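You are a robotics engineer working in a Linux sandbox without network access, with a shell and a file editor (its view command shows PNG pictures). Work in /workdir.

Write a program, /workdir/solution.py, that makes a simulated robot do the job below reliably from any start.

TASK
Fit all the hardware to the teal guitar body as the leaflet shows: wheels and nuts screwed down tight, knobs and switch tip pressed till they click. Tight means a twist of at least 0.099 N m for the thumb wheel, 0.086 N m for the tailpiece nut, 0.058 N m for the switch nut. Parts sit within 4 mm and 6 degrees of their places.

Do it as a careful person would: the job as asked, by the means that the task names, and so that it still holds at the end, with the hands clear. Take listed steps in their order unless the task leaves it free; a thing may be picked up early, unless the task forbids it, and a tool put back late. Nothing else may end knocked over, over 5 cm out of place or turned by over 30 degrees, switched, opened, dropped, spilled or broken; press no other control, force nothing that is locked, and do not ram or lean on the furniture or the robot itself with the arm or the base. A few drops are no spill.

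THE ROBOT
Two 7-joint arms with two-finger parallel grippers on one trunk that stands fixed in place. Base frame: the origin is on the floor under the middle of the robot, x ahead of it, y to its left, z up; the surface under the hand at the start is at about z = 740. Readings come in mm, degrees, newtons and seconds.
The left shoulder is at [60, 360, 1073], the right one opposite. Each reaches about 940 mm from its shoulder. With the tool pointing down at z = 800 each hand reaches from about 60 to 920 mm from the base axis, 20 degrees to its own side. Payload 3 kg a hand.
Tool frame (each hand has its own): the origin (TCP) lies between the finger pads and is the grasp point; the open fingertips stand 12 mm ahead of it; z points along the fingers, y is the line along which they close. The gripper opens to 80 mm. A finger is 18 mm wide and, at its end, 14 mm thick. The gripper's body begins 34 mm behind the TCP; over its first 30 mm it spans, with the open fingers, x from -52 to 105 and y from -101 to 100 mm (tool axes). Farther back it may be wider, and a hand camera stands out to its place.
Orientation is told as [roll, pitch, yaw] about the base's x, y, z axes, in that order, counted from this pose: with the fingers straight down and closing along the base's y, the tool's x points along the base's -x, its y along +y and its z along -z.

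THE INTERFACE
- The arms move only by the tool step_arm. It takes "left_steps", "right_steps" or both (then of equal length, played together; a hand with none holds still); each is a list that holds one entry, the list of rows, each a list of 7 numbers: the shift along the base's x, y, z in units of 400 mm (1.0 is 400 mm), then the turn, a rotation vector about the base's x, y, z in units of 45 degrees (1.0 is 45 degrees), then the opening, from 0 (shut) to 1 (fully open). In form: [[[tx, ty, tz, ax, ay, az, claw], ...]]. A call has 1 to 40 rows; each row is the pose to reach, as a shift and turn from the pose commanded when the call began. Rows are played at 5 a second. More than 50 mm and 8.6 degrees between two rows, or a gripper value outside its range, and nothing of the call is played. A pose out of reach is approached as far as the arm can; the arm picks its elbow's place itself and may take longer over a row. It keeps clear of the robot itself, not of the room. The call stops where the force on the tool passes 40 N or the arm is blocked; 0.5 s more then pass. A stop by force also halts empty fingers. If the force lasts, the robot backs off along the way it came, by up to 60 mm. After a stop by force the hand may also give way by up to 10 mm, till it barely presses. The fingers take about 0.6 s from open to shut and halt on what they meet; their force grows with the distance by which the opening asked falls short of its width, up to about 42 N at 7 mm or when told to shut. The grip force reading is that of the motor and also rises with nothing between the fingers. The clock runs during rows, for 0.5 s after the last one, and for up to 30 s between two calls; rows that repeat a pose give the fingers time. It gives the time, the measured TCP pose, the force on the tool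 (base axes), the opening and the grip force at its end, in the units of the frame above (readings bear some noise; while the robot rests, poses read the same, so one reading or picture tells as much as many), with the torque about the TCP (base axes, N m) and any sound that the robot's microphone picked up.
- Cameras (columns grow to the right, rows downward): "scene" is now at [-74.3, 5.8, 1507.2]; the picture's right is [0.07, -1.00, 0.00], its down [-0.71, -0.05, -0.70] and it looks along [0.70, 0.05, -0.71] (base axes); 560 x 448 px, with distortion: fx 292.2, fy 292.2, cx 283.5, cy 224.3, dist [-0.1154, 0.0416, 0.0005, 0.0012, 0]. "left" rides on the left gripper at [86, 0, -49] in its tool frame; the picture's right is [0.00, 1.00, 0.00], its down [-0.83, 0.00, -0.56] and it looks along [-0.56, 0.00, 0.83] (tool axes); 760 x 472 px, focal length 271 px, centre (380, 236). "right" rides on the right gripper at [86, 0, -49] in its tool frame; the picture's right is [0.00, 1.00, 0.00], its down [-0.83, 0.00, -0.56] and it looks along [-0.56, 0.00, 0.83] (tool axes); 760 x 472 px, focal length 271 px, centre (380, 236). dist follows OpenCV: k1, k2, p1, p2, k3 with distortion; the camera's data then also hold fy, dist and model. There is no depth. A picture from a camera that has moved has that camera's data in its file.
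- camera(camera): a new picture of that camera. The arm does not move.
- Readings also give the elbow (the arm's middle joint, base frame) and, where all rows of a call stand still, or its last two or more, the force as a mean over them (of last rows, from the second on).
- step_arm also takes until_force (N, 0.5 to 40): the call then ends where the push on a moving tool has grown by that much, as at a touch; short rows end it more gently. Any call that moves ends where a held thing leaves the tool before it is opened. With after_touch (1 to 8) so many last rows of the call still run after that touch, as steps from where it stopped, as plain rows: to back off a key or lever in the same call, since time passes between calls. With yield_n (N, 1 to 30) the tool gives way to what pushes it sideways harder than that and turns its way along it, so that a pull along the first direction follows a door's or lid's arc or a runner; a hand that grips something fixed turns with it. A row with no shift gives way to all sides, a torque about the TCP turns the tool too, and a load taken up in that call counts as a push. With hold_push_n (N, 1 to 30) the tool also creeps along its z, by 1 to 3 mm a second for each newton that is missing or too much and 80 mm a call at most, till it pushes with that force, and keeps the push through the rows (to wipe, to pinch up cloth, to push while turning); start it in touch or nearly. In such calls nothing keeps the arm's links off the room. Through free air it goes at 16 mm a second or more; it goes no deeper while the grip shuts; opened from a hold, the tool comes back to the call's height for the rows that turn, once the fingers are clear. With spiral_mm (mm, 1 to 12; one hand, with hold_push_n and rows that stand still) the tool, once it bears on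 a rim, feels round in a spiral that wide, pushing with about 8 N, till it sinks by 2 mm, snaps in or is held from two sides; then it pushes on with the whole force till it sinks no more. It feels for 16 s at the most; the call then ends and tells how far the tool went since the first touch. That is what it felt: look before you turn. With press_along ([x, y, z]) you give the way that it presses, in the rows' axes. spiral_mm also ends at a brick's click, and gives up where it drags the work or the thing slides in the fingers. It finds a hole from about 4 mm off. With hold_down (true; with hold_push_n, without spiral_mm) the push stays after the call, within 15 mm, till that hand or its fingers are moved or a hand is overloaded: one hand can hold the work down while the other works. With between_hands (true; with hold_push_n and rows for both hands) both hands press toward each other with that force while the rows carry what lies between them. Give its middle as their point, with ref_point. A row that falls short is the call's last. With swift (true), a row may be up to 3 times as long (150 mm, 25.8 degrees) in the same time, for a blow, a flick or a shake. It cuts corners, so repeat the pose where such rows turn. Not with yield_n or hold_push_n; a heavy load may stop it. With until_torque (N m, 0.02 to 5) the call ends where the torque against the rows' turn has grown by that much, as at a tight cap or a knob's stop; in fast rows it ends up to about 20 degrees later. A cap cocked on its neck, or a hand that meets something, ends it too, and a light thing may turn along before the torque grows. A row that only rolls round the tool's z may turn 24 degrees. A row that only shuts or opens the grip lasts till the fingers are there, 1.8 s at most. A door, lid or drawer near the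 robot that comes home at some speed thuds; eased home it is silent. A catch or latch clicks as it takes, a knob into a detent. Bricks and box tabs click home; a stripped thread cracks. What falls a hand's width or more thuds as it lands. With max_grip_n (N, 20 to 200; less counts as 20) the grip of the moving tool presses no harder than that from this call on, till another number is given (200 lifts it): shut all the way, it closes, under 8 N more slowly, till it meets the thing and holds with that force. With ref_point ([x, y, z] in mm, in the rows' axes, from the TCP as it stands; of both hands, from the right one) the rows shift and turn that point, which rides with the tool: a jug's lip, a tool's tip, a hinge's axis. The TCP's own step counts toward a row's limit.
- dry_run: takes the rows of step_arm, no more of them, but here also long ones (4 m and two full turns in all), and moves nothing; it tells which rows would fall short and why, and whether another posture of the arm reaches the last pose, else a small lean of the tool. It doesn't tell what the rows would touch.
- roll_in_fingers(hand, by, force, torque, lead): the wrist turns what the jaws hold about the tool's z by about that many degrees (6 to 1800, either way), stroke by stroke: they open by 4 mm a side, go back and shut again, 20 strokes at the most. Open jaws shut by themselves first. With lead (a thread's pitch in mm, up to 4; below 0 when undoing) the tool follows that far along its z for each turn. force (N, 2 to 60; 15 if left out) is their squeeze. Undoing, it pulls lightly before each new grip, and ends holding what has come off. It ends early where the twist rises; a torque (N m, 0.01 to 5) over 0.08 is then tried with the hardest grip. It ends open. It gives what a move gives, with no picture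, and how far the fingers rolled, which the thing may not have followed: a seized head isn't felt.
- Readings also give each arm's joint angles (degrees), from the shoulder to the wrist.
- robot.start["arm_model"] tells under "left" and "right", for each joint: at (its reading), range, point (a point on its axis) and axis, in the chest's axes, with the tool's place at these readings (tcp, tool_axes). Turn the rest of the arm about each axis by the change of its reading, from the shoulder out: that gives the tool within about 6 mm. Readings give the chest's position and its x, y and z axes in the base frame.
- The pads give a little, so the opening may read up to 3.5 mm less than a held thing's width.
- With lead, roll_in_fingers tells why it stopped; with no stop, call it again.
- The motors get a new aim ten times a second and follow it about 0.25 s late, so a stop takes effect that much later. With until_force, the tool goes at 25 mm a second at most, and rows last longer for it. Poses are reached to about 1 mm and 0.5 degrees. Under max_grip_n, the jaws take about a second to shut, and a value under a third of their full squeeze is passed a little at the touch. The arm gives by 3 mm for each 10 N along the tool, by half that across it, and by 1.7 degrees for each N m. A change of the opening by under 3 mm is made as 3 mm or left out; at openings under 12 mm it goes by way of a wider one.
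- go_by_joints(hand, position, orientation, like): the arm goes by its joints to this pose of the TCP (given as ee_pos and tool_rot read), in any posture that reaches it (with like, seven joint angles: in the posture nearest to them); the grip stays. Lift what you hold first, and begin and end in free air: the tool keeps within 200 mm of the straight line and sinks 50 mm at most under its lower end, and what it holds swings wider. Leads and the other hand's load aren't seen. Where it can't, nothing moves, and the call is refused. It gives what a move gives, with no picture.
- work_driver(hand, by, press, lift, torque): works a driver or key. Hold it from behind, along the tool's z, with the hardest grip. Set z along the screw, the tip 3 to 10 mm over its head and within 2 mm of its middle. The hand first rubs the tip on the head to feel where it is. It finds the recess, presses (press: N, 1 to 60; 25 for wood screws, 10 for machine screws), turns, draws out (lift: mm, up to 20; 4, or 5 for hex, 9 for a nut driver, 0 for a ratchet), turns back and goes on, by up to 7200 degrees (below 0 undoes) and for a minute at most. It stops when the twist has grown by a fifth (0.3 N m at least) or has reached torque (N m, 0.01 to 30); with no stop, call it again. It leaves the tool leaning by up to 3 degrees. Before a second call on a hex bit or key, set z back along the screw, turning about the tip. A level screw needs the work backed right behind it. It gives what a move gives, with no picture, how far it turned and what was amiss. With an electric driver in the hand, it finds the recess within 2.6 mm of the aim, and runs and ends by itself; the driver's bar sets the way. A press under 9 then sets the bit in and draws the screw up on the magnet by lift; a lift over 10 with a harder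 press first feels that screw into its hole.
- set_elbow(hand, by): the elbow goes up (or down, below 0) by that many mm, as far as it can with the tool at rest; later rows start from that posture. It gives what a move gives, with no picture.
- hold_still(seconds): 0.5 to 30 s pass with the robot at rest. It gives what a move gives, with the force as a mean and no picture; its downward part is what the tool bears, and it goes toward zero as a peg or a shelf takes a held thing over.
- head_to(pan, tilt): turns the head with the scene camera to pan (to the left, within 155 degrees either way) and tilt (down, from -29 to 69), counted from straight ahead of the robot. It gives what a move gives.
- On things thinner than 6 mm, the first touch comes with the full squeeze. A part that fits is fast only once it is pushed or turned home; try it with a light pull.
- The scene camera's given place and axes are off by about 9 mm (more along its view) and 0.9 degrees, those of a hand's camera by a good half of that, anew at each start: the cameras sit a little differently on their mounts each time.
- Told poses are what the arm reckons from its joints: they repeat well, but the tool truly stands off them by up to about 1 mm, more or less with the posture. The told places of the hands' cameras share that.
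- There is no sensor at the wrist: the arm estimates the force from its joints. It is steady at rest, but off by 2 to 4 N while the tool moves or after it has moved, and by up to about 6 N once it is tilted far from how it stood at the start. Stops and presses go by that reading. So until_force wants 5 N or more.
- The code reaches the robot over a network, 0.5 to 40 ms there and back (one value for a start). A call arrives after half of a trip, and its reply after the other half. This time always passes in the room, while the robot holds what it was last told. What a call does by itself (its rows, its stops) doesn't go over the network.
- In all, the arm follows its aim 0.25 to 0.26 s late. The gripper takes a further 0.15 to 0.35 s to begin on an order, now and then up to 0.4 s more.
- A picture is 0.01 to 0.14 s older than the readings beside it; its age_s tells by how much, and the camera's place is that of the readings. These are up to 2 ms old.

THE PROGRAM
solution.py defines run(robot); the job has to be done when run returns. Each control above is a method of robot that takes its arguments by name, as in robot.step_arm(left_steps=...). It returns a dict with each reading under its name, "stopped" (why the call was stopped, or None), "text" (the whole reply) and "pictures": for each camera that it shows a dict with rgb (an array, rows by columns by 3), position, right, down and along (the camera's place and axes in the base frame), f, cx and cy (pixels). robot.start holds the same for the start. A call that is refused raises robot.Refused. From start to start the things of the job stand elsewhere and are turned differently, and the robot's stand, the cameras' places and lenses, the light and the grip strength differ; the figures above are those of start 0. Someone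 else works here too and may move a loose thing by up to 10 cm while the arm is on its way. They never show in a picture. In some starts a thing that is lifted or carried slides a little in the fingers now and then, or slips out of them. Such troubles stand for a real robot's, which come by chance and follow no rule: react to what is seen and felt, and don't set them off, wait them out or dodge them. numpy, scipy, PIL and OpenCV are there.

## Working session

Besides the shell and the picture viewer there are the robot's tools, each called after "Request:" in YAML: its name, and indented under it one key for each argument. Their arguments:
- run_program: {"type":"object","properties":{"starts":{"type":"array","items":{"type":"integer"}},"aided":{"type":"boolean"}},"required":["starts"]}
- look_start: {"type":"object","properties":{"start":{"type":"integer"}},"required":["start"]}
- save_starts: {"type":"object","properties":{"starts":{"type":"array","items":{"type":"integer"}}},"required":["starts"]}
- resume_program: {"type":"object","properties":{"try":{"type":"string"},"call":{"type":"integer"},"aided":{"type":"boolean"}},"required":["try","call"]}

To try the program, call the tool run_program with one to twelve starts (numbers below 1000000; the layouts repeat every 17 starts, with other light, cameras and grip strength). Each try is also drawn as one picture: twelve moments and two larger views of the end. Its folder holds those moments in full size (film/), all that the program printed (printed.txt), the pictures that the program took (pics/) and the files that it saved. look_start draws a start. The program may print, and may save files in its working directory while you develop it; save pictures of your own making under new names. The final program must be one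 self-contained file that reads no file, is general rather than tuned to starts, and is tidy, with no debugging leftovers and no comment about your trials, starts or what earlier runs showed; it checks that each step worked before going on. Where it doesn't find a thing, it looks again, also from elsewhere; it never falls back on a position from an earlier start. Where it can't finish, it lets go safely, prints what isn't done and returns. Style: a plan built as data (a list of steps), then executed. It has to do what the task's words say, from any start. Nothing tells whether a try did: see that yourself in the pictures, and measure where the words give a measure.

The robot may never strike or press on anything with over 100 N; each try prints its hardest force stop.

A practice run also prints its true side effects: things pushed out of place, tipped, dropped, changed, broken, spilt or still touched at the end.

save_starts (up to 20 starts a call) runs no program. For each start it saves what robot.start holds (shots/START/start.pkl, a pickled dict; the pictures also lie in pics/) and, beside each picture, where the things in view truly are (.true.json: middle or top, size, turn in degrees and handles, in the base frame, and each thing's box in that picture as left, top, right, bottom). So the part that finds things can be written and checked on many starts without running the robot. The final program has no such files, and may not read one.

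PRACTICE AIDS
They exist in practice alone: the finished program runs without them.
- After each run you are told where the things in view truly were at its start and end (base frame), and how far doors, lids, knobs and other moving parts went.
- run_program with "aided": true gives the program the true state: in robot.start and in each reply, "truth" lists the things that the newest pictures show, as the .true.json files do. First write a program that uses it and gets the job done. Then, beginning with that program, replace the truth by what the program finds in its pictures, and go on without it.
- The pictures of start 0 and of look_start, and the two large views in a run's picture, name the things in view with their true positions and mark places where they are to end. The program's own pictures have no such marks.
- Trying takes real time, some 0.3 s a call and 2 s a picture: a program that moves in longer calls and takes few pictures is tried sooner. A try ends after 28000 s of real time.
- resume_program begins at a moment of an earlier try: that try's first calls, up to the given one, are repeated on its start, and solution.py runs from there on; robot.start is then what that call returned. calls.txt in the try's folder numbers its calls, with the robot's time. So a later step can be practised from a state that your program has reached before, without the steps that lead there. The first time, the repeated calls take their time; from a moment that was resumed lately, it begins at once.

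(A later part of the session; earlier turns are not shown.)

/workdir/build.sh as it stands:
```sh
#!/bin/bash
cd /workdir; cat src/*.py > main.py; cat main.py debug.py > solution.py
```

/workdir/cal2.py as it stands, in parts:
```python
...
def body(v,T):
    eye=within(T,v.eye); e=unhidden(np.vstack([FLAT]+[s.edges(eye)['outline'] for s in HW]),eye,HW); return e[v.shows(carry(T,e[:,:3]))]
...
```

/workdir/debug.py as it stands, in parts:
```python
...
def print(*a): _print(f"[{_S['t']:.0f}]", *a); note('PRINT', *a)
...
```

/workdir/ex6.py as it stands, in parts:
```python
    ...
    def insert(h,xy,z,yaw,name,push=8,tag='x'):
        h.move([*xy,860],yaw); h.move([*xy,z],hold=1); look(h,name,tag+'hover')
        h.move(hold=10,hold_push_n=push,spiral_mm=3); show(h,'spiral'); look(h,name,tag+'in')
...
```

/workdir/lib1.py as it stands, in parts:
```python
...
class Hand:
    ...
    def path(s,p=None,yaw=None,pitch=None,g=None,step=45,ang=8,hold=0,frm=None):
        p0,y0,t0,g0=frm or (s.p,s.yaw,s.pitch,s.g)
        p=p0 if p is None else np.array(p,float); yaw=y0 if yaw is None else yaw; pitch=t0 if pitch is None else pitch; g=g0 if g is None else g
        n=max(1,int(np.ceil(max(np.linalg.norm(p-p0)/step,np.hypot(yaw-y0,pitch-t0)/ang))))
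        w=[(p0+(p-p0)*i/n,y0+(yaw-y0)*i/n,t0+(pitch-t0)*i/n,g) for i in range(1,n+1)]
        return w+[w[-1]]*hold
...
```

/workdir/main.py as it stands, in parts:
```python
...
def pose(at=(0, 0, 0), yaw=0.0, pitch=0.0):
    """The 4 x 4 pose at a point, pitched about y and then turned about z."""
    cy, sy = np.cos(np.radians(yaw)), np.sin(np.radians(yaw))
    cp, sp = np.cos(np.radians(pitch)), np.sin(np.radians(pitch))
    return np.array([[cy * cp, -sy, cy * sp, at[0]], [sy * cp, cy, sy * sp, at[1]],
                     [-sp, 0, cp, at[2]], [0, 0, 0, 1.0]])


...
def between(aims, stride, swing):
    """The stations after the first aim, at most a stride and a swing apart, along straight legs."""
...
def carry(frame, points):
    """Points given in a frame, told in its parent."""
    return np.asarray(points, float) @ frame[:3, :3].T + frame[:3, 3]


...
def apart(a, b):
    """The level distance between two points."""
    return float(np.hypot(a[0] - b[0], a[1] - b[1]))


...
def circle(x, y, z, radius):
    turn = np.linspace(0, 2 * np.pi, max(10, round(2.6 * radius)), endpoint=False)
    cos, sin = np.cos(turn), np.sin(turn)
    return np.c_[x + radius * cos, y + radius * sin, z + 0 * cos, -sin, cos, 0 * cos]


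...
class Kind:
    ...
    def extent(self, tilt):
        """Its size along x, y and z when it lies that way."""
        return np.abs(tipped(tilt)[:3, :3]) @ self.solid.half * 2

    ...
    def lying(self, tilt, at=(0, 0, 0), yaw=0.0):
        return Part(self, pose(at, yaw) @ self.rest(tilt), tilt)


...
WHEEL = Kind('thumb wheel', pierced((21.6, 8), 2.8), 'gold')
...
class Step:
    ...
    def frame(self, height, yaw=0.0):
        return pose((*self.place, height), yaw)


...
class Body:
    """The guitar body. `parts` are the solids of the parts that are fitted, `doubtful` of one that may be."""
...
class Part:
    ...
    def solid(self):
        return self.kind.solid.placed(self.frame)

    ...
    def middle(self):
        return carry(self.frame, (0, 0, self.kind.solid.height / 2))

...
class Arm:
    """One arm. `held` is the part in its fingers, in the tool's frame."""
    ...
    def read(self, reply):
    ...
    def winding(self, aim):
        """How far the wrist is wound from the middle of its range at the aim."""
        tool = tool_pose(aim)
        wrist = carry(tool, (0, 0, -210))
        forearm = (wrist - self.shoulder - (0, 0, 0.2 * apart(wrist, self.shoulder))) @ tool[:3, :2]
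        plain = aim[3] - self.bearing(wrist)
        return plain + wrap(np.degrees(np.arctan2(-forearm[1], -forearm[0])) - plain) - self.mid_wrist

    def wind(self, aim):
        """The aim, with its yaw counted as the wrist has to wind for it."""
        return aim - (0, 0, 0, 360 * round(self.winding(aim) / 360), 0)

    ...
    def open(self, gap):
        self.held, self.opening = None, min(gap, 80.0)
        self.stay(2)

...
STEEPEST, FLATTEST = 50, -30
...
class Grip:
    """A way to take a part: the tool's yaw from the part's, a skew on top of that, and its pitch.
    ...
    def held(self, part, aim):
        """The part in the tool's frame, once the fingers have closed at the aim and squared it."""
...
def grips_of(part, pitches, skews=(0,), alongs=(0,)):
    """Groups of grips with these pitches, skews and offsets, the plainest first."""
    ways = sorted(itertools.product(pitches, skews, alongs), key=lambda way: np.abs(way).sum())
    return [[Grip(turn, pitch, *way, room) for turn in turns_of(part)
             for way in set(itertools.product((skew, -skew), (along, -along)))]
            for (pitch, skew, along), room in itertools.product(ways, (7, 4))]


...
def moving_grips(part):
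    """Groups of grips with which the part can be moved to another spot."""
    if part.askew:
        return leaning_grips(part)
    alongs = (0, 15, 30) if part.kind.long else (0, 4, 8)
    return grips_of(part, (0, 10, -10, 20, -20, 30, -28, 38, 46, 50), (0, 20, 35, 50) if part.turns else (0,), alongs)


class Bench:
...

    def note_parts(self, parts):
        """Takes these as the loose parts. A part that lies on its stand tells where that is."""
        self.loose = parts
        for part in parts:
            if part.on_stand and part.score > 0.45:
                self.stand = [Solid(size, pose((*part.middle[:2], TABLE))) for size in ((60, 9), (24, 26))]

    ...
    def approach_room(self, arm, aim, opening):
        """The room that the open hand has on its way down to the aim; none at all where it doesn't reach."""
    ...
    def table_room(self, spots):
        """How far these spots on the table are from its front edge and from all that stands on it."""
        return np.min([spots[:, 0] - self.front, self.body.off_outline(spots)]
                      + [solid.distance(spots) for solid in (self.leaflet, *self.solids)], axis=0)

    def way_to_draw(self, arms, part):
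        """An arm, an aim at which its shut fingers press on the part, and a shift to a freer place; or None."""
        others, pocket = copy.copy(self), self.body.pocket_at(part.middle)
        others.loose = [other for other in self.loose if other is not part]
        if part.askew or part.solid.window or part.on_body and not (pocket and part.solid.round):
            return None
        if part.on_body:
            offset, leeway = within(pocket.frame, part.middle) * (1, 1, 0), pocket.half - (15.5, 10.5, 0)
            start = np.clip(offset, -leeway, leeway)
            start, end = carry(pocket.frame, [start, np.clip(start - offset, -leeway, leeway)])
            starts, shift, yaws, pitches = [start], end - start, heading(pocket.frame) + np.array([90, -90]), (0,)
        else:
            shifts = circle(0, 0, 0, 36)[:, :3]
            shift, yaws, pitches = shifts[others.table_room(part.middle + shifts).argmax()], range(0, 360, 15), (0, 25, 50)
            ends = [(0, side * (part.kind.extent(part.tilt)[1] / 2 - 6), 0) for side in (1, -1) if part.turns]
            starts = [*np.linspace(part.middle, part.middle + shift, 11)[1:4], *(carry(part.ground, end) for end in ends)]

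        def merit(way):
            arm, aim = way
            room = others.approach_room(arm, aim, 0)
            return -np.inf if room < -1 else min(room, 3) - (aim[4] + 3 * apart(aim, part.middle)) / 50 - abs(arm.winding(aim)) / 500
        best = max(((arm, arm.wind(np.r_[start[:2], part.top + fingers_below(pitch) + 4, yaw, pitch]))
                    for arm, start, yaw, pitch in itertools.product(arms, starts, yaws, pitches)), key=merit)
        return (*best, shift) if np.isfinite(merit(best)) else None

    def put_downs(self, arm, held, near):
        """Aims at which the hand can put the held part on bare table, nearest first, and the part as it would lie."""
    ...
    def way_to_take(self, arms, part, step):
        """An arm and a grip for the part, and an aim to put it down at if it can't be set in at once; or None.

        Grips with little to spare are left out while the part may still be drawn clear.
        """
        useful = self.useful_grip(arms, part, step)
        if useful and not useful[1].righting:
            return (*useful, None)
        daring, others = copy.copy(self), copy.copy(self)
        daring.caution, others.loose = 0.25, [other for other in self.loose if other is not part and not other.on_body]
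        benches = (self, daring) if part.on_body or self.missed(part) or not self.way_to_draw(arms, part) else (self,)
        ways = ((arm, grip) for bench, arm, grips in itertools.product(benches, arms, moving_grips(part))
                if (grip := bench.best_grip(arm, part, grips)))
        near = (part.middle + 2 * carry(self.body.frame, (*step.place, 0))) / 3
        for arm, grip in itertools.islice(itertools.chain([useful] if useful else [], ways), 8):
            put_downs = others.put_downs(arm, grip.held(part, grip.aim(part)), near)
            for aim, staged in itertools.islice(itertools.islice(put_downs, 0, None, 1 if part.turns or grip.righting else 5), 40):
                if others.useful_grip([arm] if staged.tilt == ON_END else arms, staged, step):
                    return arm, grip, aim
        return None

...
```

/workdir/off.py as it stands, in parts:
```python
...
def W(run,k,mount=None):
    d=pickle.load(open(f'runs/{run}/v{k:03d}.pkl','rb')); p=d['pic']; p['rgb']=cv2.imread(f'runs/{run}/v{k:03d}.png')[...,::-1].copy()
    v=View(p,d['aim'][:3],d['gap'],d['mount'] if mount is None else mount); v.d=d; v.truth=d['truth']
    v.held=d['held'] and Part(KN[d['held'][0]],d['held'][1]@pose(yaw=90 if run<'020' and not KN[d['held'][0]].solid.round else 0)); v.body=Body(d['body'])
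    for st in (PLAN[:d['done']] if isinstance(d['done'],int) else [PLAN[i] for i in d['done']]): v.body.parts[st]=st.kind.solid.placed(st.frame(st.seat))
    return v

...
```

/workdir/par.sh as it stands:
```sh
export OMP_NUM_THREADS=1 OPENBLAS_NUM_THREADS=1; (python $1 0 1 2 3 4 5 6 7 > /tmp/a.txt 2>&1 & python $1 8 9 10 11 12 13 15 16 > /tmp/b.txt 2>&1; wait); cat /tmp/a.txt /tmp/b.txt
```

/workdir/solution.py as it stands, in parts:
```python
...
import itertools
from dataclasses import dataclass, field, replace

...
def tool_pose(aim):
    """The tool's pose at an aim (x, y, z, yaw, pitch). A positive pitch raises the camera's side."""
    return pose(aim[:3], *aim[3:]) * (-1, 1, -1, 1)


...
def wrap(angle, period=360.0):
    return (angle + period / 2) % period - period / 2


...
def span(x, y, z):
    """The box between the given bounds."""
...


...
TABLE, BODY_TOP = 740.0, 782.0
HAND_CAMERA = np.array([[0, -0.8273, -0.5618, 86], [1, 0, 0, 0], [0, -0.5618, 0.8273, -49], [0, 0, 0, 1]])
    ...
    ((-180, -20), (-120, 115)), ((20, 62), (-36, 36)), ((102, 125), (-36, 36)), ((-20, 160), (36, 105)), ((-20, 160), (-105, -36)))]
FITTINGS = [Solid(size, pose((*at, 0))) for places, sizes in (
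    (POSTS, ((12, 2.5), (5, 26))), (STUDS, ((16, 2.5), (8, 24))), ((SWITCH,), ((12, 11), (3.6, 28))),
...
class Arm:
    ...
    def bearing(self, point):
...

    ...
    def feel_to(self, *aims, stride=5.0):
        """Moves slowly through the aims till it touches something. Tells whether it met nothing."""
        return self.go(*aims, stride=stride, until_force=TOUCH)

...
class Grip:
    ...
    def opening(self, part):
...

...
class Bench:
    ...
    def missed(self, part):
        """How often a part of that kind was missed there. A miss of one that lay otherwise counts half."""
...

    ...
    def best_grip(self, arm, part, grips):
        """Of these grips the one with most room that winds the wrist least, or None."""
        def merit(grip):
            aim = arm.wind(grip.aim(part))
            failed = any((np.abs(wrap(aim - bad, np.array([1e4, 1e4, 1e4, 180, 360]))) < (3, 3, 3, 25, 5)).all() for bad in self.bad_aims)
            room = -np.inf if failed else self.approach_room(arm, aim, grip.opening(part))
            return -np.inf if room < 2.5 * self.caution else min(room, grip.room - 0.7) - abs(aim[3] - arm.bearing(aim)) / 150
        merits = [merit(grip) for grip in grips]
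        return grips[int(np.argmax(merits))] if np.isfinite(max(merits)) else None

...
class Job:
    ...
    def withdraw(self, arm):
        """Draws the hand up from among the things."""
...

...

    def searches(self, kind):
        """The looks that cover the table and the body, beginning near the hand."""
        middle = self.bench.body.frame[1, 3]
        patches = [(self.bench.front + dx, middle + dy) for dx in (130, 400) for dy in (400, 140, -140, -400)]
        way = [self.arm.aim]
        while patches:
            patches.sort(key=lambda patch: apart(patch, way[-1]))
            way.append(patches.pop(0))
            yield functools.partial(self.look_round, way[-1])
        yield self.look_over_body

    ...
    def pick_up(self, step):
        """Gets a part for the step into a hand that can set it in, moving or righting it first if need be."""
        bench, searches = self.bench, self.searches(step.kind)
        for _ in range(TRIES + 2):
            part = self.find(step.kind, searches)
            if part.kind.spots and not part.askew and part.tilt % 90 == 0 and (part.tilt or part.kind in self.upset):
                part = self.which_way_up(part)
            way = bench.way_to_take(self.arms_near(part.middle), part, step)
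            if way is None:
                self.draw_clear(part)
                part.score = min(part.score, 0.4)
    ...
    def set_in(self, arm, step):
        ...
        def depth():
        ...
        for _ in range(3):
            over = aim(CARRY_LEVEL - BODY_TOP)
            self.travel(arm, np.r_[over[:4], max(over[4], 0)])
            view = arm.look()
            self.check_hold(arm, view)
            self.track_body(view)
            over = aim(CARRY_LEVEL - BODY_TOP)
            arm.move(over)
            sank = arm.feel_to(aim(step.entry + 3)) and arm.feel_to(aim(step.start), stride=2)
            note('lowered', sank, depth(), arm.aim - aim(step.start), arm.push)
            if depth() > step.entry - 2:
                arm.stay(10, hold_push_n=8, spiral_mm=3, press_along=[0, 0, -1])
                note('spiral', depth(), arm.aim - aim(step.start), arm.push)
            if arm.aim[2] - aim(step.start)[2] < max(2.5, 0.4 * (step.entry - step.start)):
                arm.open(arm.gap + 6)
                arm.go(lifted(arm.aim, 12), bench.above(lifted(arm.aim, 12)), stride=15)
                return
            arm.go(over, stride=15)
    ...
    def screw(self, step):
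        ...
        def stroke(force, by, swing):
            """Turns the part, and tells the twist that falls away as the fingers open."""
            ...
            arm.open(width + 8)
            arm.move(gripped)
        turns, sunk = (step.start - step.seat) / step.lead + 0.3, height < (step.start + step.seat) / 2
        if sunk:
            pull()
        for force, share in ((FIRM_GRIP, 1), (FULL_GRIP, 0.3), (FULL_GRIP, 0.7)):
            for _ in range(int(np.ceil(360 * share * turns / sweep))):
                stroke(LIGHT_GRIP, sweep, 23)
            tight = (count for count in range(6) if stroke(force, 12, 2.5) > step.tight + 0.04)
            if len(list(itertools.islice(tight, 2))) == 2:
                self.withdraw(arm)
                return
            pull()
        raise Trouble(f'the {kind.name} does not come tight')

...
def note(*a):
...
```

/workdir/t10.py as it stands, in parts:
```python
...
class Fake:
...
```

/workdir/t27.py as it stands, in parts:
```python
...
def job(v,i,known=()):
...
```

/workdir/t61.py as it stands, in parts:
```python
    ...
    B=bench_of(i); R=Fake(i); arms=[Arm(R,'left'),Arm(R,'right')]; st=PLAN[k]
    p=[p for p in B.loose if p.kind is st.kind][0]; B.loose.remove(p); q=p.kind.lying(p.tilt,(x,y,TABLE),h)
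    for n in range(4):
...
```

```bash
cd /workdir; cat > /tmp/t.py <<'E'
import sys; sys.path.insert(0,'/workdir')
from t27 import *
v=W('027_start29',17); i=45%17
J=job(v,i); B=J.bench; B.body=Body(pose((660,81.6,782),-89))
R=t10.Fake(i); arms=[Arm(R,'right'),Arm(R,'left')]
p=WHEEL.lying(0,(*carry(B.body.frame,(63,115,0))[:2],740),-89); B.loose=[p]
print(p.middle,B.front,B.leaflet.frame[:3,3],p.on_body)
for pitch in (0,25,50):
    print(pitch,max((B.approach_room(a,a.wind(np.r_[p.middle[0]+7,p.middle[1],765,y,pitch]),0),a.side,y) for a in arms for y in range(0,360,15)))
E
python3 /tmp/t.py; ./par.sh t10.py | grep -c FAIL; ./par.sh t43.py | cut -c1-200 | tail -20
```

```text
[776.08  20.62 744.  ] 452.71339561412924 [945.63 -10.74 738.87] False
0 (-inf, 'right', 345)
25 (np.float64(-4.186831899679987), 'right', 180)
50 (np.float64(-34.81071698933917), 'left', 90)
0
6 tailpiece 5s l t90 p-20->[584, 429, 756, -120, -20] | l t90 p50->[590, 433, 829, -150, -40] | l t-1 p-40->[584, 466, 756, 90, 50] | ERR 0 -3.6 | l t0 p0
6 bridge 12s l t180 p0->[528, 205, 753, -90, 0] | l t180 p50->[528, 216, 817, -90, -40] | l t-1 p60->[528, 236, 756, -90, -30] | ERR 0 -5.1 | l t0 p0
7 tailpiece 5s l t180 p0->[684, 255, 753, -60, 0] | l t180 p50->[689, 263, 829, -120, -40] | l t-1 p60->[652, 273, 756, -30, -30] | ERR 0 -4.0 | l t0 p0
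7 bridge 9s l t141 p0->[628, 255, 753, -90, 0] | l t141 p50->[655, 262, 817, -81, -40] | l t-1 p60->[629, 270, 756, -30, -30] | ERR 0 -5.1 | l t0 p0
8 tailpiece 8s l t90 p0->[501, 345, 753, 60, 0] | l t90 p50->[506, 348, 829, -150, -40] | l t-1 p-40->[501, 382, 756, 90, 50] | ERR 0 -3.6 | l t0 p0
8 bridge 9s l t90 p0->[473, 345, 753, 60, 0] | l t90 p50->[480, 349, 817, -150, -40] | l t-1 p-40->[473, 376, 756, 90, 50] | ERR 0 -4.8 | l t0 p0
9 tailpiece 4s l t180 p50->[685, 516, 829, -90, -40] | l t-1 p60->[685, 543, 756, -90, -30] | ERR 0 -4.0 | l t0 p0
9 bridge 8s l t180 p0->[517, 310, 753, 30, 0] | l t180 p50->[517, 321, 817, -90, -40] | l t-1 p60->[544, 326, 756, -150, -30] | ERR 0 -5.1 | l t0 p0
10 tailpiece 5s l t90 p0->[487, 423, 753, 60, 0] | l t90 p50->[493, 427, 829, -150, -40] | l t-1 p-40->[487, 460, 756, 90, 50] | ERR 0 -3.6 | l t0 p0
10 bridge 7s l t141 p10->[487, 453, 755, -90, 10] | l t141 p50->[482, 429, 817, -51, -40] | l t-1 p60->[487, 454, 756, -90, -30] | ERR 0 -5.1 | l t0 p0
11 tailpiece 5s l t180 p0->[757, 524, 753, -90, 0] | l t180 p50->[757, 534, 829, -90, -40] | l t-1 p60->[757, 561, 756, -90, -30] | ERR 0 -4.0 | l t0 p0
11 bridge 7s l t90 p0->[729, 552, 753, -60, 0] | l t90 p50->[540, 584, 817, -150, -40] | l t-1 p-40->[713, 579, 756, 120, 50] | ERR 0 -4.8 | l t0 p0
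12 tailpiece 2s l t90 p50->[633, 483, 829, -150, -40] | l t-1 p-40->[627, 517, 756, 90, 50] | ERR 0 -3.6 | l t0 p0
12 bridge 9s l t180 p-20->[431, 256, 756, -150, -20] | r t180 p50->[468, 250, 817, 150, -40] | r t-1 p60->[404, 240, 756, 30, -30] | ERR 0 -5.1 | l t0 p0
13 tailpiece 10s l t180 p0->[584, 206, 753, -90, 0] | l t180 p50->[584, 216, 829, -90, -40] | l t-1 p60->[584, 243, 756, -90, -30] | ERR 0 -4.0 | l t0 p0
13 bridge 11s l t141 p10->[556, 178, 755, 60, 10] | l t141 p50->[582, 214, 817, -81, -40] | l t-1 p60->[584, 237, 756, -90, -30] | ERR 0 -5.1 | l t0 p0
15 tailpiece 2s l t180 p50->[595, 300, 829, -90, -40] | l t-1 p60->[595, 327, 756, -90, -30] | ERR 0 -4.0 | l t0 p0
15 bridge 6s l t180 p-10->[595, 318, 755, 60, -10] | l t180 p50->[595, 301, 817, -90, -40] | l t-1 p60->[595, 321, 756, -90, -30] | ERR 0 -5.1 | l t0 p0
16 tailpiece 6s l t90 p50->[389, 234, 829, -180, -40] | l t-1 p-40->[364, 202, 756, -120, 50] | ERR 0 -3.6 | l t0 p0
16 bridge 9s l t141 p50->[550, 318, 756, 60, 50] | l t141 p50->[493, 269, 817, -81, -40] | l t-1 p60->[398, 177, 756, -120, -30] | ERR 0 -5.1 | l t0 p0
```

```bash
cd /workdir; ./par.sh t43.py | grep -ci "fail\|none"; N=10 SEED=7 timeout 300 ./par.sh t60.py
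cat > final.py <<'E'
# main.py without the note() calls -> solution.py
import ast
s=open('/workdir/main.py').read(); L=s.split('\n'); drop=set()
for n in ast.walk(ast.parse(s)):
    if isinstance(n,ast.Expr) and isinstance(n.value,ast.Call) and getattr(n.value.func,'id','')=='note': drop|=set(range(n.lineno-1,n.end_lineno))
out='\n'.join(l for i,l in enumerate(L) if i not in drop).rstrip('\n')+'\n'
compile(out,'solution.py','exec'); assert 'note(' not in out.replace('note_parts(','')
open('/workdir/solution.py','w').write(out); print(len(out.split('\n')),'lines; longest',max(map(len,out.split('\n'))))
E
python3 final.py; python3 -m pyflakes solution.py 2>&1 | head; awk 'length>125' solution.py | wc -l
```

```text
0
0 ok 8 
   draw (0,6,950,302,28) black pickup depth 499 leaf [ 18. 331.] lie True n1 2s
   draw (0,6,955,331,-8) black pickup depth 503 leaf [ 24. 361.] lie True n1 1s
1 ok 9 
   FAIL (1,0,994,404,-23) tailpiece depth 542 leaf [ 44. 371.] lie True n1 1s
2 ok 9 
   FAIL (2,3,790,218,5) bridge depth 537 leaf [ 40. 336.] lie True n1 5s
3 ok 10 
4 ok 9 
   FAIL (4,8,400,226,106) pickup ring depth 98 leaf [-394.  379.] lie True n1 18s
5 ok 10 
6 ok 10 
7 ok 9 
   draw (7,0,862,309,177) tailpiece depth 510 leaf [ 34. 332.] lie True n1 2s
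8 ok 10 
9 ok 9 
   draw (9,12,598,-439,60) switch tip depth 245 leaf [-255. -354.] lie True n321 9s
10 ok 8 
   FAIL (10,3,822,105,141) bridge depth 471 leaf [-13. 211.] lie False n1 4s
   FAIL (10,0,869,248,-176) tailpiece depth 518 leaf [ 33. 353.] lie True n1 3s
11 ok 10 
12 ok 10 
13 ok 10 
15 ok 9 
   FAIL (15,3,908,113,173) bridge depth 505 leaf [  8. 288.] lie True n1 2s
16 ok 10 
2074 lines; longest 138
python3.13: No module named pyflakes
8
```

```bash
cd /workdir; cat src/30_view.py src/40_find.py
```

```text
# ---------------------------------------------------------------------------------------------
# Pictures, and fitting edges to them
# ---------------------------------------------------------------------------------------------


def is_teal(tones):
    return tones[..., 1:].min(-1) - tones[..., 0] > 0.25


class View:
    """A picture with its camera's pose. A hand's picture also knows the tool's pose and opening."""

    def __init__(self, picture, tcp=None, gap=0.0, mount=np.zeros(6)):
        self.picture, self.gap = picture, gap
        self.camera = pose(picture['position'])
        self.camera[:3, :3] = np.transpose([picture['right'], picture['down'], picture['along']])
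        self.blinds = []
        if tcp is not None:
            self.tool = self.camera @ np.linalg.inv(HAND_CAMERA)
            self.tool[:3, 3] = tcp
            self.blinds = [solid.placed(self.tool) for solid in finger_solids(gap) + PALM[:1]]
            self.remount(mount)
        self.tones = np.log(np.asarray(picture['rgb'], np.float32) + 12)

    def remount(self, mount):
        self.camera = self.tool @ HAND_CAMERA @ nudge(mount)

    def structure(self):
        """The picture's structure tensor, which tells the strength and the direction of its edges."""
        bright = cv2.GaussianBlur(np.exp(self.tones / 2), (0, 0), 0.7)
        du, dv = (cv2.Sobel(bright, -1, *order, scale=1 / 8) for order in ((1, 0), (0, 1)))
        return cv2.GaussianBlur(np.dstack([(du * du).sum(2), (du * dv).sum(2), (dv * dv).sum(2)]), (0, 0), 0.8)

    def teal(self):
        return is_teal(cv2.GaussianBlur(self.tones, (0, 0), 0.8))

    def edge_gaps(self):
        """For each of twelve directions across an edge, how far each pixel is from such an edge."""
        uu, uv, vv = np.moveaxis(self.structure, 2, 0)
        across, strength = np.arctan2(2 * uv, uu - vv) / 2, np.sqrt(np.hypot(uu - vv, 2 * uv))
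        pixels, step = np.dstack(np.indices(across.shape)[::-1]), np.dstack([np.cos(across), np.sin(across)])
        ridge = strength >= np.maximum(*(self.sample(pixels + k * step, strength) for k in (1, -1))).clip(EDGE_STRENGTH)
        return np.array([cv2.distanceTransform(np.uint8(~ridge | (np.abs(wrap(across - way, np.pi)) > np.pi / 14)),
                                               cv2.DIST_L2, 3) for way in np.arange(12) * np.pi / 12])

    @property
    def eye(self):
        return self.camera[:3, 3]

    def project(self, points):
        local = within(self.camera, points)
        flat = local[..., :2] / np.maximum(local[..., 2:], 1e-3)
        if 'dist' in self.picture:
            square = (flat ** 2).sum(-1, keepdims=True)
            flat = flat * (1 + self.picture['dist'][0] * square + self.picture['dist'][1] * square ** 2)
        focal = self.picture['f'], self.picture.get('fy', self.picture['f'])
        return np.clip(flat * focal + (self.picture['cx'] - 0.5, self.picture['cy'] - 0.5), -1e4, 1e4)

    def frames(self, points):
        """Which of the points lie within the picture."""
        pixels = self.project(points)
        return ((pixels > 4) & (pixels < np.array(self.tones.shape[1::-1]) - 5)).all(-1)

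    def shows(self, points):
        """Which of the points lie within the picture, clear of the fingers and what they hold."""
        seen = self.frames(points)
        for solid in self.blinds:
            seen &= ~solid.hides(points, self.eye, 1.5)
        return seen

    def sample(self, pixels, image=None):
        """The log colours (or the values of another image) at an array of rows of pixels."""
        return cv2.remap(self.tones if image is None else image, pixels.astype(np.float32), None,
                         cv2.INTER_LINEAR, borderMode=cv2.BORDER_REPLICATE)

    def across(self, edges):
        """The pixels of edge points, and the unit normals of the edges there."""
        pixels = self.project(edges[:, :3])
        along = self.project(edges[:, :3] + 0.05 * edges[:, 3:]) - pixels
        return pixels, along[:, ::-1] * (-1, 1) / (np.linalg.norm(along, axis=1, keepdims=True) + 1e-12)

    def find_edges(self, pixels, normals, reach):
        """For each pixel, the offset along its normal to the likeliest edge, and that edge's strength."""
        offsets = np.arange(-reach - 2, reach + 2.01, 0.25)
        probes = pixels[:, None] + offsets[:, None] * normals[:, None]
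        along = normals[:, None, ::-1] * (-1, 1)
        profile = np.sqrt(np.exp(np.mean([self.sample(probes + k * along) for k in (-1, 0, 1)], axis=0)))
        slope = np.linalg.norm(ndimage.gaussian_filter1d(profile, 2.5, axis=1, order=1), axis=2) * 4
        before, middle, after, offsets = slope[:, :-2], slope[:, 1:-1], slope[:, 2:], offsets[1:-1]
        peaks = (middle > before) & (middle >= after) & (np.abs(offsets) <= reach)
        best = np.arange(len(pixels)), (peaks * np.sqrt(middle) * np.exp(-0.5 * (offsets / reach) ** 2)).argmax(1)
        shift = 0.5 * (before - after)[best] / ((before - 2 * middle + after)[best] - 1e-9)
        return offsets[best[1]] + 0.25 * np.clip(shift, -1, 1), middle[best] * peaks[best]

    def nearness(self, points, ways, slack):
        """For rows of edge points and their directions, how near each row comes to edges that run like that."""
        pixels = self.project(points)
        du, dv = np.moveaxis(self.project(points + ways) - pixels, 2, 0)
        u, v = np.moveaxis(np.round(pixels).astype(int) % self.tones.shape[1::-1], 2, 0)
        gaps = self.edge_gaps[np.round(np.arctan2(du, -dv) * 12 / np.pi).astype(int) % 12, v, u]
        return (self.frames(points) / (1 + (gaps / slack) ** 2)).mean(1)

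    def support(self, edges, slack=1.3):
        """For each edge point, how clearly the picture shows an edge there, from 0 to 1."""
        if not len(edges):
            return np.zeros(0)
        offset, strength = self.find_edges(*self.across(edges), 2.0)
        return np.clip(strength / EDGE_STRENGTH - 0.25, 0, 1) * np.exp(-0.5 * (offset / slack) ** 2)


def fit_edges(sightings, spread, reaches):
    """Finds the parameters, near zero and of the given spread, that lay edges best on pictures.

    sightings(x) lists (view, edges, place); place(x) sets the view's camera and gives the edges' frame.
    """
    x, weights = np.zeros(len(spread)), 1 / np.square(spread)
    for reach in reaches:
        normal_matrix, pull = np.diag(weights), -weights * x
        for view, edges, place in sightings(x):
            if len(edges) < 3:
                continue
            shifted = [view.project(carry(place(x + step), edges[:, :3])) for step in 0.01 * np.eye(len(x))]
            pixels, normals = view.across(moved(place(x), edges))
            slopes = ((np.array(shifted) - pixels) * normals).sum(2).T / 0.01
            offset, strength = view.find_edges(pixels, normals, reach)
            trust = np.clip(strength / EDGE_STRENGTH - 0.25, 0, 1.5) / (1 + (offset / (0.25 * reach + 0.15)) ** 2)
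            normal_matrix += slopes.T @ (slopes * trust[:, None])
            pull += slopes.T @ (trust * offset)
        x = x + np.linalg.solve(normal_matrix, pull)
    return x


# ---------------------------------------------------------------------------------------------
# Finding things
# ---------------------------------------------------------------------------------------------


def level_grid(centre, half, cell, z):
    x, y = (np.arange(c - h, c + h + cell / 2, cell) for c, h in zip(centre, np.broadcast_to(half, 2)))
    return np.stack(np.meshgrid(x, y, [z], indexing='ij'), -1)[:, :, 0]


def edge_responses(view, grid):
    """For each of eight directions, how clearly an edge runs that way at each point of a level grid."""
    pixels = view.project(grid).astype(np.float32)
    uu, uv, vv = np.moveaxis(view.sample(pixels, view.structure), 2, 0)
    per_x, per_y = np.gradient(pixels, axis=(0, 1))
    seen, responses = view.frames(grid), []
    for turn in np.arange(8, dtype=np.float32) * np.pi / 8:
        u, v = np.moveaxis(per_x * np.cos(turn) + per_y * np.sin(turn), 2, 0)
        along = np.abs(uu * u * u + 2 * uv * u * v + vv * v * v) / (u * u + v * v + 1e-9)
        response = (np.sqrt(np.abs(uu + vv - along)) - 1.3 * np.sqrt(along)) / EDGE_STRENGTH
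        responses.append(np.where(seen, np.clip(response, 0, 1), 0.2).astype(np.float32))
    return responses


def match_level(view, edges, centre, half, z, yaws, cell):
    """Slides level edges over the plane at z. Gives the grid, and per cell the best score and its yaw."""
    border = int(np.linalg.norm(edges[:, :2], axis=1).max() / cell) + 2
    grid = level_grid(centre, np.asarray(half) + border * cell, cell, z)
    responses = {height: edge_responses(view, grid + (0, 0, height)) for height in set(edges[:, 2])}
    grid = grid[border:-border, border:-border]
    best, best_yaw = np.zeros((2, *grid.shape[:2]), np.float32)
    for yaw in yaws:
        turned, score = moved(pose(yaw=yaw), edges), np.zeros_like(best)
        ways = np.round(np.arctan2(turned[:, 4], turned[:, 3]) * 8 / np.pi).astype(int) % 8
        for (i, j), height, way in zip(np.round(turned[:, :2] / cell).astype(int) + border, edges[:, 2], ways):
            score += responses[height][way][i:i + score.shape[0], j:j + score.shape[1]]
        best_yaw[score > best] = yaw
        best = np.maximum(best, score)
    return grid, best / len(edges), best_yaw


def shifted(frame, x):
    """The frame moved by x, y and z, and turned about its own upright by the yaw."""
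    result = pose(yaw=x[3]) @ frame
    result[:3, 3] = frame[:3, 3] + x[:3]
    return result


def spot_teal(view):
    """Roughly where the body lies: the middle of the largest teal patch on the plane of its top."""
    grid = level_grid((600, 0), (450, 700), 5, BODY_TOP)
    teal = is_teal(view.sample(view.project(grid))) & view.frames(grid)
    labels, count = ndimage.label(ndimage.binary_opening(teal, iterations=2))
    areas = np.bincount(labels.ravel())[1:] * 25
    return grid[labels == areas.argmax() + 1].mean(0) if count and areas.max() > 25000 else None


class Body:
    """The guitar body. `parts` are the solids of the parts that are fitted, `doubtful` of one that may be."""

    def __init__(self, frame):
        self.frame, self.parts, self.doubtful = frame, {}, []

    @property
    def solids(self):
        """What stands on its top."""
        return [solid.placed(self.frame) for solid in (*FITTINGS, *self.parts.values())]

    @property
    def bulk(self):
        return [solid.placed(self.frame) for solid in BULK]

    def pocket_at(self, point, margin=0.0):
        """The pocket, grown by the margin, that the point lies in or over; or None."""
        pockets = (pocket.placed(self.frame) for pocket in POCKETS)
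        return next((pocket for pocket in pockets if pocket.distance(point[None])[0] < margin), None)

    def room(self, points):
        """How far the points are from its wood. Room over its top and its pockets' floors counts tenfold."""
        rooms = [outside_by(np.c_[self.off_outline(points), 10 * (points[:, 2] - BODY_TOP)])]
        for pocket in POCKETS:
            local = within(self.frame @ pocket.frame, points)
            rooms.append(np.c_[pocket.half[:2] - np.abs(local[:, :2]), 10 * local[:, 2]].min(1))
        return np.max(rooms, axis=0)

    def relief(self):
        """The height of its wood and of what stands on it, on a grid of 2 mm in its own frame."""
        grid = level_grid((0, 0), 300, 2, 0)
        points = grid.reshape(-1, 3)
        heights = np.where(self.off_outline(carry(self.frame, points)) < 0, 0, TABLE - BODY_TOP)
        for pocket in POCKETS:
            heights[pocket.distance(points) < 0] = pocket.frame[2, 3]
        for solid in (*FITTINGS, *self.parts.values()):
            under = solid.distance(points + (0, 0, solid.frame[2, 3] + solid.half[2])) < -0.9
            heights[under] = np.maximum(heights[under], solid.frame[2, 3] + solid.height)
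        return heights.reshape(grid.shape[:2])

    def off_outline(self, points):
        """How far the points lie outside its outline, seen from above."""
        cells = (within(self.frame, points)[:, :2] + 300) / 4
        return ndimage.map_coordinates(OFF_OUTLINE, cells.T, order=1, mode='nearest')

    def bare(self, view):
        """An image that is 1 where the view ought to show its bare top, and 0 elsewhere."""
        bare = np.zeros(view.tones.shape[:2], np.float32)
        cv2.fillPoly(bare, [view.project(carry(self.frame, OUTLINE[:, :3])).astype(np.int32)], 1)
        shapes = [carry(solid.frame, solid.corners()) for solid in self.solids + view.blinds]
        shapes += [carry(self.frame @ pocket.frame, pocket.rim(-pocket.frame[2, 3])[:, :3]) for pocket in POCKETS]
        for shape in shapes:
            cv2.fillConvexPoly(bare, cv2.convexHull(view.project(shape).astype(np.int32)), 0)
        return cv2.erode(bare, np.ones((5, 5)), borderValue=0)

    def edges(self, view, frame):
        """The edges of the body and of the round parts on it that the view would show, were it at that frame."""
        eye = within(frame, view.eye)
        far = OUTLINE[:, 4] * (eye[0] - OUTLINE[:, 0]) + 10 < OUTLINE[:, 3] * (eye[1] - OUTLINE[:, 1])
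        own = np.vstack([RECESSES, OUTLINE[far]] + [solid.edges(eye)[0] for solid in FITTINGS])
        parts = [*self.parts.values(), *self.doubtful]
        edges = np.vstack([unhidden(own, eye, parts, 1.5)]
                          + [solid.edges(eye)[0][::2] for solid in self.parts.values() if solid.round])
        edges = edges[view.shows(carry(frame, edges[:, :3]))]
        return unhidden(edges, eye, FITTINGS + parts)

    def track(self, view, guess):
        """The frame near the guess that fits the view, and the share of its edges found there."""
        fits = []
        for offset in ((0, 0), (4, 0), (-4, 0), (0, 4), (0, -4)):
            start = guess @ pose((*offset, 0))
            place = functools.partial(shifted, start)
            frame = place(fit_edges(lambda x: [(view, self.edges(view, place(x)), place)],
                                    (5, 5, 0.3, 3), (8, 6, 4, 3, 2, 1.5)))
            support = view.support(moved(frame, self.edges(view, frame)))
            fits.append((frame, support.sum() / max(len(support), 60)))
            if fits[-1][1] > 0.7:
                break
        return max(fits, key=lambda fit: fit[1])

    def search(self, view, centre, half, yaws):
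        """The best frame in a square of the plane and among the yaws, and the share of its edges found."""
        grid, score, yaw = match_level(view, np.vstack([RECESSES[::2], OUTLINE]), centre, half, BODY_TOP, yaws, 2.0)
        best = np.unravel_index(score.argmax(), score.shape)
        return self.track(view, pose(grid[best], yaw[best]))


def pad_sightings(views, mount):
    for view in views:
        def on_tool(x, view=view):
            view.remount(mount + x[:6])
            return view.tool
        yield view, pad_edges(view.gap), on_tool


def mount_from_pads(views):
    """How a camera sits on its mount, from where it sees the dark pads beside the white fingers."""
    shifts = np.array(list(itertools.product(range(-14, 15), range(-14, 15), range(-26, 27, 2))), float)
    pairs = [((8.8, 11.8, z), (8.8, 6.5, z), 0.7) for z in (7, 2, -3)]
    pairs += [((x, 11, -8), (x, 5, -6), 0.7) for x in (4, -4)]
    pairs += [((8.8, y, 12), (8.8, y, 7.5), 0.3) for y in (4, 7)]
    score = 0
    for view, side, (light, dark, cap) in itertools.product(views, (1, -1), pairs):
        local = within(HAND_CAMERA, (np.array([light, dark]) + (0, view.gap / 2, 0)) * (1, side, 1))
        local = local[:, None] - shifts
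        pixels = local[..., :2] / local[..., 2:] * view.picture['f'] + (view.picture['cx'], view.picture['cy'])
        step = -np.diff(view.sample(pixels - 0.5).mean(2), axis=0)[0]
        score = score + np.minimum(step if cap > 0.5 else np.abs(step), cap)
    mount = np.r_[shifts[np.argmax(score)], 0, 0, 0]
    return mount + fit_edges(lambda x: pad_sightings(views, mount), MOUNT_SPREAD, (5, 4, 3, 2, 2))


def calibrate(views, body, mount):
    """Refines a camera's mount on the pads and the body. Gives it, and the share of edges found."""
    def sightings(x):
        yield from pad_sightings(views, mount)
        for view in views:
            def on_body(x, view=view):
                view.remount(mount + x[:6])
                return shifted(body.frame, x[6:])
            yield view, body.edges(view, on_body(x))[::2], on_body
    x = fit_edges(sightings, MOUNT_SPREAD + (4, 4, 0.6, 2), (12, 10, 8, 6, 5, 4, 3, 2, 1.5, 1.5))
    share = min(view.support(moved(place(x), edges)).mean() for view, edges, place in sightings(x))
    body.frame = shifted(body.frame, x[6:])
    return mount + x[:6], share
```

```bash
cd /workdir; cat > /tmp/e.py <<'E'
import sys; sys.path.insert(0,'/workdir'); from ed import *
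between('60','            shifts = circle(0, 0, 0, 36)','        best = max(','''            shifts, yaws, pitches = circle(0, 0, 0, 36)[:, :3], range(0, 360, 15), (0, 25, STEEPEST, FLATTEST)
            shift = shifts[others.table_room(part.middle + shifts).argmax()]
            ends = [(0, side * (part.kind.extent(part.tilt)[1] / 2 - 6), 0) for side in (1, -1) if part.turns]
            starts = [*np.linspace(part.middle, part.middle + shift, 11)[1:4], *(carry(part.ground, end) for end in ends)]

        def merit(way):
            arm, aim = way
            room, oddness = others.approach_room(arm, aim, 0), abs(aim[4]) + 3 * apart(aim, part.middle)
            return -np.inf if room < -1 else min(room, 3) - oddness / 50 - abs(arm.winding(aim)) / 500
''')
sub('60','''    return grips_of(part, (0, 10, -10, 20, -20, 30, -28, 38, 46, 50), (0, 20, 35, 50) if part.turns else (0,), alongs)
''','''    spanning = grips_of(part, (0, 10, -10, 20, -20, 30, -28, 38, 46, 50), (0, 20, 35, 50) if part.turns else (0,), alongs)
    pinching = [[Grip(turn, room=4, wall=wall) for turn in (0, 90, 180, 270) for wall in (1, -1)]]
    return spanning + (pinching if part.kind.solid.window else [])
''')
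sub('60','''            put_downs = others.put_downs(arm, grip.held(part, grip.aim(part)), near)
            for aim, staged in itertools.islice(itertools.islice(put_downs, 0, None, 1 if part.turns or grip.righting else 5), 40):
''','''            put_downs = others.put_downs(arm, grip.held(part, grip.aim(part)), near)
            every = 1 if part.turns or grip.righting else 5
            for aim, staged in itertools.islice(put_downs, 0, 60 * every, every):
''')
E
python3 /tmp/e.py; ./build.sh
sed -i 's/^for i,k,x,y,h in .*/for i,k,x,y,h in [(4,8,400,226,106),(10,0,869,248,-176),(15,3,908,113,173),(2,3,790,218,5),(4,0,808,97,111),(9,12,598,-439,60),(0,6,950,302,28)]:/' t61.py
sed -i 's/^    p=\[p for p in B.loose if p.kind is st.kind\]\[0\]/    for s in PLAN[:k]: B.loose.remove([p for p in B.loose if p.kind is s.kind][0]); B.body.parts[s]=s.kind.solid.placed(s.frame(s.seat))\n&/' t61.py; python3 t61.py
```

```text
4 pickup ring [400. 226. 744.] 302.36504028345433 ('left', Grip(turn=270, pitch=0.0, skew=0.0, along=0.0, room=4, righting=0, wall=1, rise=0.0)) None 4s
10 tailpiece [869.  248.  745.9] 351.0502388192949 None ('left', array([867.93, 251.44, 770.87,   0.  , -30.  ]), array([-10.67,  34.38,   0.  ]), np.float64(3.1835099136924327)) 2s
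10 tailpiece [858.33 282.38 745.9 ] 351.0502388192949 None ('left', array([856.01, 285.13, 770.87, -15.  , -30.  ]), array([-23.24,  27.49,   0.  ]), np.float64(7.722253429895974)) 3s
10 tailpiece [835.09 309.88 745.9 ] 351.0502388192949 ('left', Grip(turn=270, pitch=50, skew=35, along=0, room=7, righting=0, wall=0, rise=0.0)) None 2s
15 bridge [908.   113.   744.75] 402.7161078100297 None None 2s
2 bridge [790.   218.   744.75] 252.44578299073646 None None 6s
4 tailpiece [808.   97.  745.9] 302.36504028345433 None None 5s
9 switch tip [ 598. -439.  746.] 353.1351508912405 ('right', Grip(turn=270, pitch=0, skew=0, along=0, room=7, righting=0, wall=0, rise=0.0)) None 4s
0 black pickup [950. 302. 755.] 451.3173674249115 None ('left', array([ 946.4 ,  302.  ,  788.74, -180.  ,   50.  ]), array([-36.,   0.,   0.]), np.float64(9.727126156940416)) 2s
0 black pickup [914. 302. 755.] 451.3173674249115 ('left', Grip(turn=270, pitch=-28, skew=35, along=0, room=7, righting=0, wall=0, rise=0.0)) None 1s
```

```bash
cd /workdir; grep -l "Traceback\|Error" runs/02[2-9]*/printed.txt runs/030*/printed.txt | head; ./par.sh t10.py | grep -c "FAIL\|ROUTE"; python3 final.py; awk 'length>125 {print NR": "length": "$0}' solution.py
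python3 - <<'E'
import ast
s=open('/workdir/solution.py').read(); t=ast.parse(s)
names=[n.id for n in ast.walk(t) if isinstance(n,ast.Name) and isinstance(n.ctx,ast.Load)]+[n.attr for n in ast.walk(t) if isinstance(n,ast.Attribute) and isinstance(n.ctx,ast.Load)]
for n in ast.walk(t):
    if isinstance(n,(ast.FunctionDef,ast.ClassDef)) and n.name not in names: print('unused def',n.name)
    if isinstance(n,ast.FunctionDef):
        loads={m.id for m in ast.walk(n) if isinstance(m,ast.Name) and isinstance(m.ctx,ast.Load)}
        for m in ast.walk(n):
            if isinstance(m,ast.Name) and isinstance(m.ctx,ast.Store) and m.id not in loads and m.id!='_': print('unused var',n.name,m.id)
            if isinstance(m,ast.arg) and m.arg not in loads and m.arg!='self': print('unused arg',n.name,m.arg)
for n in t.body:
    if isinstance(n,ast.Assign):
        for m in ast.walk(n):
            if isinstance(m,ast.Name) and isinstance(m.ctx,ast.Store) and m.id not in names and m.id!='_': print('unused const',m.id)
    if isinstance(n,(ast.Import,ast.ImportFrom)):
        for a in n.names:
            if (a.asname or a.name) not in names: print('unused import',a.name)
E
```

```text
0
2077 lines; longest 138
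266: 128: POCKETS = [span((-20, 20), (-36, 36), (-16, 40)), span((62, 102), (-36, 36), (-16, 40)), span((125, 209), (-27, 27), (-16, 40))]
268: 132:     ((-180, -20), (-120, 115)), ((20, 62), (-36, 36)), ((102, 125), (-36, 36)), ((-20, 160), (36, 105)), ((-20, 160), (-105, -36)))]
1342: 129:         return replace(part.reversed if exchanged and not part.kind.spots else part, score=part.score * 0.8 ** self.missed(part))
1415: 138:             failed = any((np.abs(wrap(aim - bad, np.array([1e4, 1e4, 1e4, 180, 360]))) < (3, 3, 3, 25, 5)).all() for bad in self.bad_aims)
1417: 126:             return -np.inf if room < 2.5 * self.caution else min(room, grip.room - 0.7) - abs(aim[3] - arm.bearing(aim)) / 150
1520: 127:         ways.sort(key=lambda way: np.linalg.norm(carry(tool_pose(way[1]), HAND_CAMERA[:3, 3]) - eye) + 25 * arms.index(way[0]))
unused def __init__
unused def __init__
unused def __init__
unused def __init__
unused def __init__
unused def __init__
unused arg searches kind
unused var set_in sank
unused def screw
unused def press
unused import field
```

```bash
cd /workdir; cat > /tmp/e.py <<'E'
import sys; sys.path.insert(0,'/workdir'); from ed import *
sub('00','dataclass, field, replace','dataclass, replace')
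between('20','POCKETS = [','FITTINGS = [','''POCKETS = [span(x, (-half, half), (-16, 40)) for x, half in (((-20, 20), 36), ((62, 102), 36), ((125, 209), 27))]
BULK = [span(x, y, (TABLE - BODY_TOP, -1.5)) for x, y in (
    ((-180, -20), (-120, 115)), ((20, 62), (-36, 36)), ((102, 125), (-36, 36)),
    ((-20, 160), (36, 105)), ((-20, 160), (-105, -36)))]
''')
sub('60','''        return replace(part.reversed if exchanged and not part.kind.spots else part, score=part.score * 0.8 ** self.missed(part))
''','''        score = part.score * 0.8 ** self.missed(part)
        return replace(part.reversed if exchanged and not part.kind.spots else part, score=score)
''')
between('60','            failed = any((np.abs(wrap(aim - bad','        merits = [merit(grip)','''            offsets = (wrap(aim - bad, np.array([1e4, 1e4, 1e4, 180, 360])) for bad in self.bad_aims)
            if any((np.abs(offset) < (3, 3, 3, 25, 5)).all() for offset in offsets):
                return -np.inf
            room, wound = self.approach_room(arm, aim, grip.opening(part)), abs(aim[3] - arm.bearing(aim))
            return -np.inf if room < 2.5 * self.caution else min(room, grip.room - 0.7) - wound / 150
''')
sub('60','''        ways.sort(key=lambda way: np.linalg.norm(carry(tool_pose(way[1]), HAND_CAMERA[:3, 3]) - eye) + 25 * arms.index(way[0]))
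''','''        ways.sort(key=lambda way: np.linalg.norm(carry(tool_pose(way[1]), HAND_CAMERA[:3, 3]) - eye)
                  + 25 * arms.index(way[0]))
''')
sub('70','def searches(self, kind):','def searches(self):')
sub('70','self.searches(step.kind)','self.searches()')
sub('70','''            sank = arm.feel_to(aim(step.entry + 3)) and arm.feel_to(aim(step.start), stride=2)
            note('lowered', sank, depth(),''','''            if arm.feel_to(aim(step.entry + 3)):
                arm.feel_to(aim(step.start), stride=2)
            note('lowered', depth(),''')
sub('70','''            tight = (count for count in range(6) if stroke(force, 12, 2.5) > step.tight + 0.04)
            if len(list(itertools.islice(tight, 2))) == 2:
                self.withdraw(arm)
''','''            twists = (stroke(force, 12, 2.5) for _ in range(6))
            tight = list(itertools.islice((twist for twist in twists if twist > step.tight + 0.04), 2))
            if len(tight) == 2:
                print(f'{kind.name}: tight at {min(tight):.2f} N m')
                self.withdraw(arm)
''')
E
python3 /tmp/e.py; ./build.sh; ./par.sh t10.py | grep -c "FAIL\|ROUTE\|Error"; python3 t50.py 4 47 2>&1 | tail -3;  python3 final.py; python3 -c "
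import solution as s; print([(p.size,p.frame[:3,3]) for p in s.POCKETS])"; grep -n "#" solution.py | grep -v -- "-----" ; rm -rf src_031; cp -r src src_031; cp solution.py solution_031.py
```

```text
0
    L=open(f'runs/{run}/log.txt').read().split('\n'); k=None; pair=[]; out=[]; seen=set(); kind=None; ks=[]
      ~~~~^^^^^^^^^^^^^^^^^^^^^^^
FileNotFoundError: [Errno 2] No such file or directory: 'runs/029_start47/log.txt'
2085 lines; longest 125
[((40, 72, 56), array([  0.,   0., -16.])), ((40, 72, 56), array([ 82.,   0., -16.])), ((84, 54, 56), array([167.,   0., -16.]))]
18:# Poses and solids
215:# The robot's hand, the body and the hardware
254:# The body's frame lies on its top face, in the middle of the bridge cavity, with x toward the neck.
285:# The leaflet's frame lies on the table under the middle of its lower edge. It leans back by 30 degrees.
291:# The ways a colour may look, as bounds on log ratios to the surroundings. Gold tops may glare white.
413:# Pictures, and fitting edges to them
548:# Finding things
1024:# The arms
1179:# What is known of the table, and planning among those things
1539:# The job
1555:    # Getting about
1601:    # Looking
1805:    # Handling
```

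```bash
cd /workdir; diff src_030/70_job.py src/70_job.py
```

```text
175c175
<     def searches(self, kind):
---
>     def searches(self):
282c282
<         bench, searches = self.bench, self.searches(step.kind)
---
>         bench, searches = self.bench, self.searches()
318c318
<             arm, aim, end = way
---
>             arm, aim, shift = way
321c321
<                 arm.go(np.r_[end[:2], arm.aim[2:]], stride=2, hold_push_n=10)
---
>                 arm.go(arm.aim + np.r_[shift, 0, 0], stride=2, hold_push_n=10, press_along=[0, 0, -1])
393,394c393,395
<             sank = arm.feel_to(aim(step.entry + 3)) and arm.feel_to(aim(step.start), stride=2)
<             note('lowered', sank, depth(), arm.aim - aim(step.start), arm.push)
---
>             if arm.feel_to(aim(step.entry + 3)):
>                 arm.feel_to(aim(step.start), stride=2)
>             note('lowered', depth(), arm.aim - aim(step.start), arm.push)
464,465c465,468
<             tight = (count for count in range(6) if stroke(force, 12, 2.5) > step.tight + 0.04)
<             if len(list(itertools.islice(tight, 2))) == 2:
---
>             twists = (stroke(force, 12, 2.5) for _ in range(6))
>             tight = list(itertools.islice((twist for twist in twists if twist > step.tight + 0.04), 2))
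>             if len(tight) == 2:
>                 print(f'{kind.name}: tight at {min(tight):.2f} N m')
```

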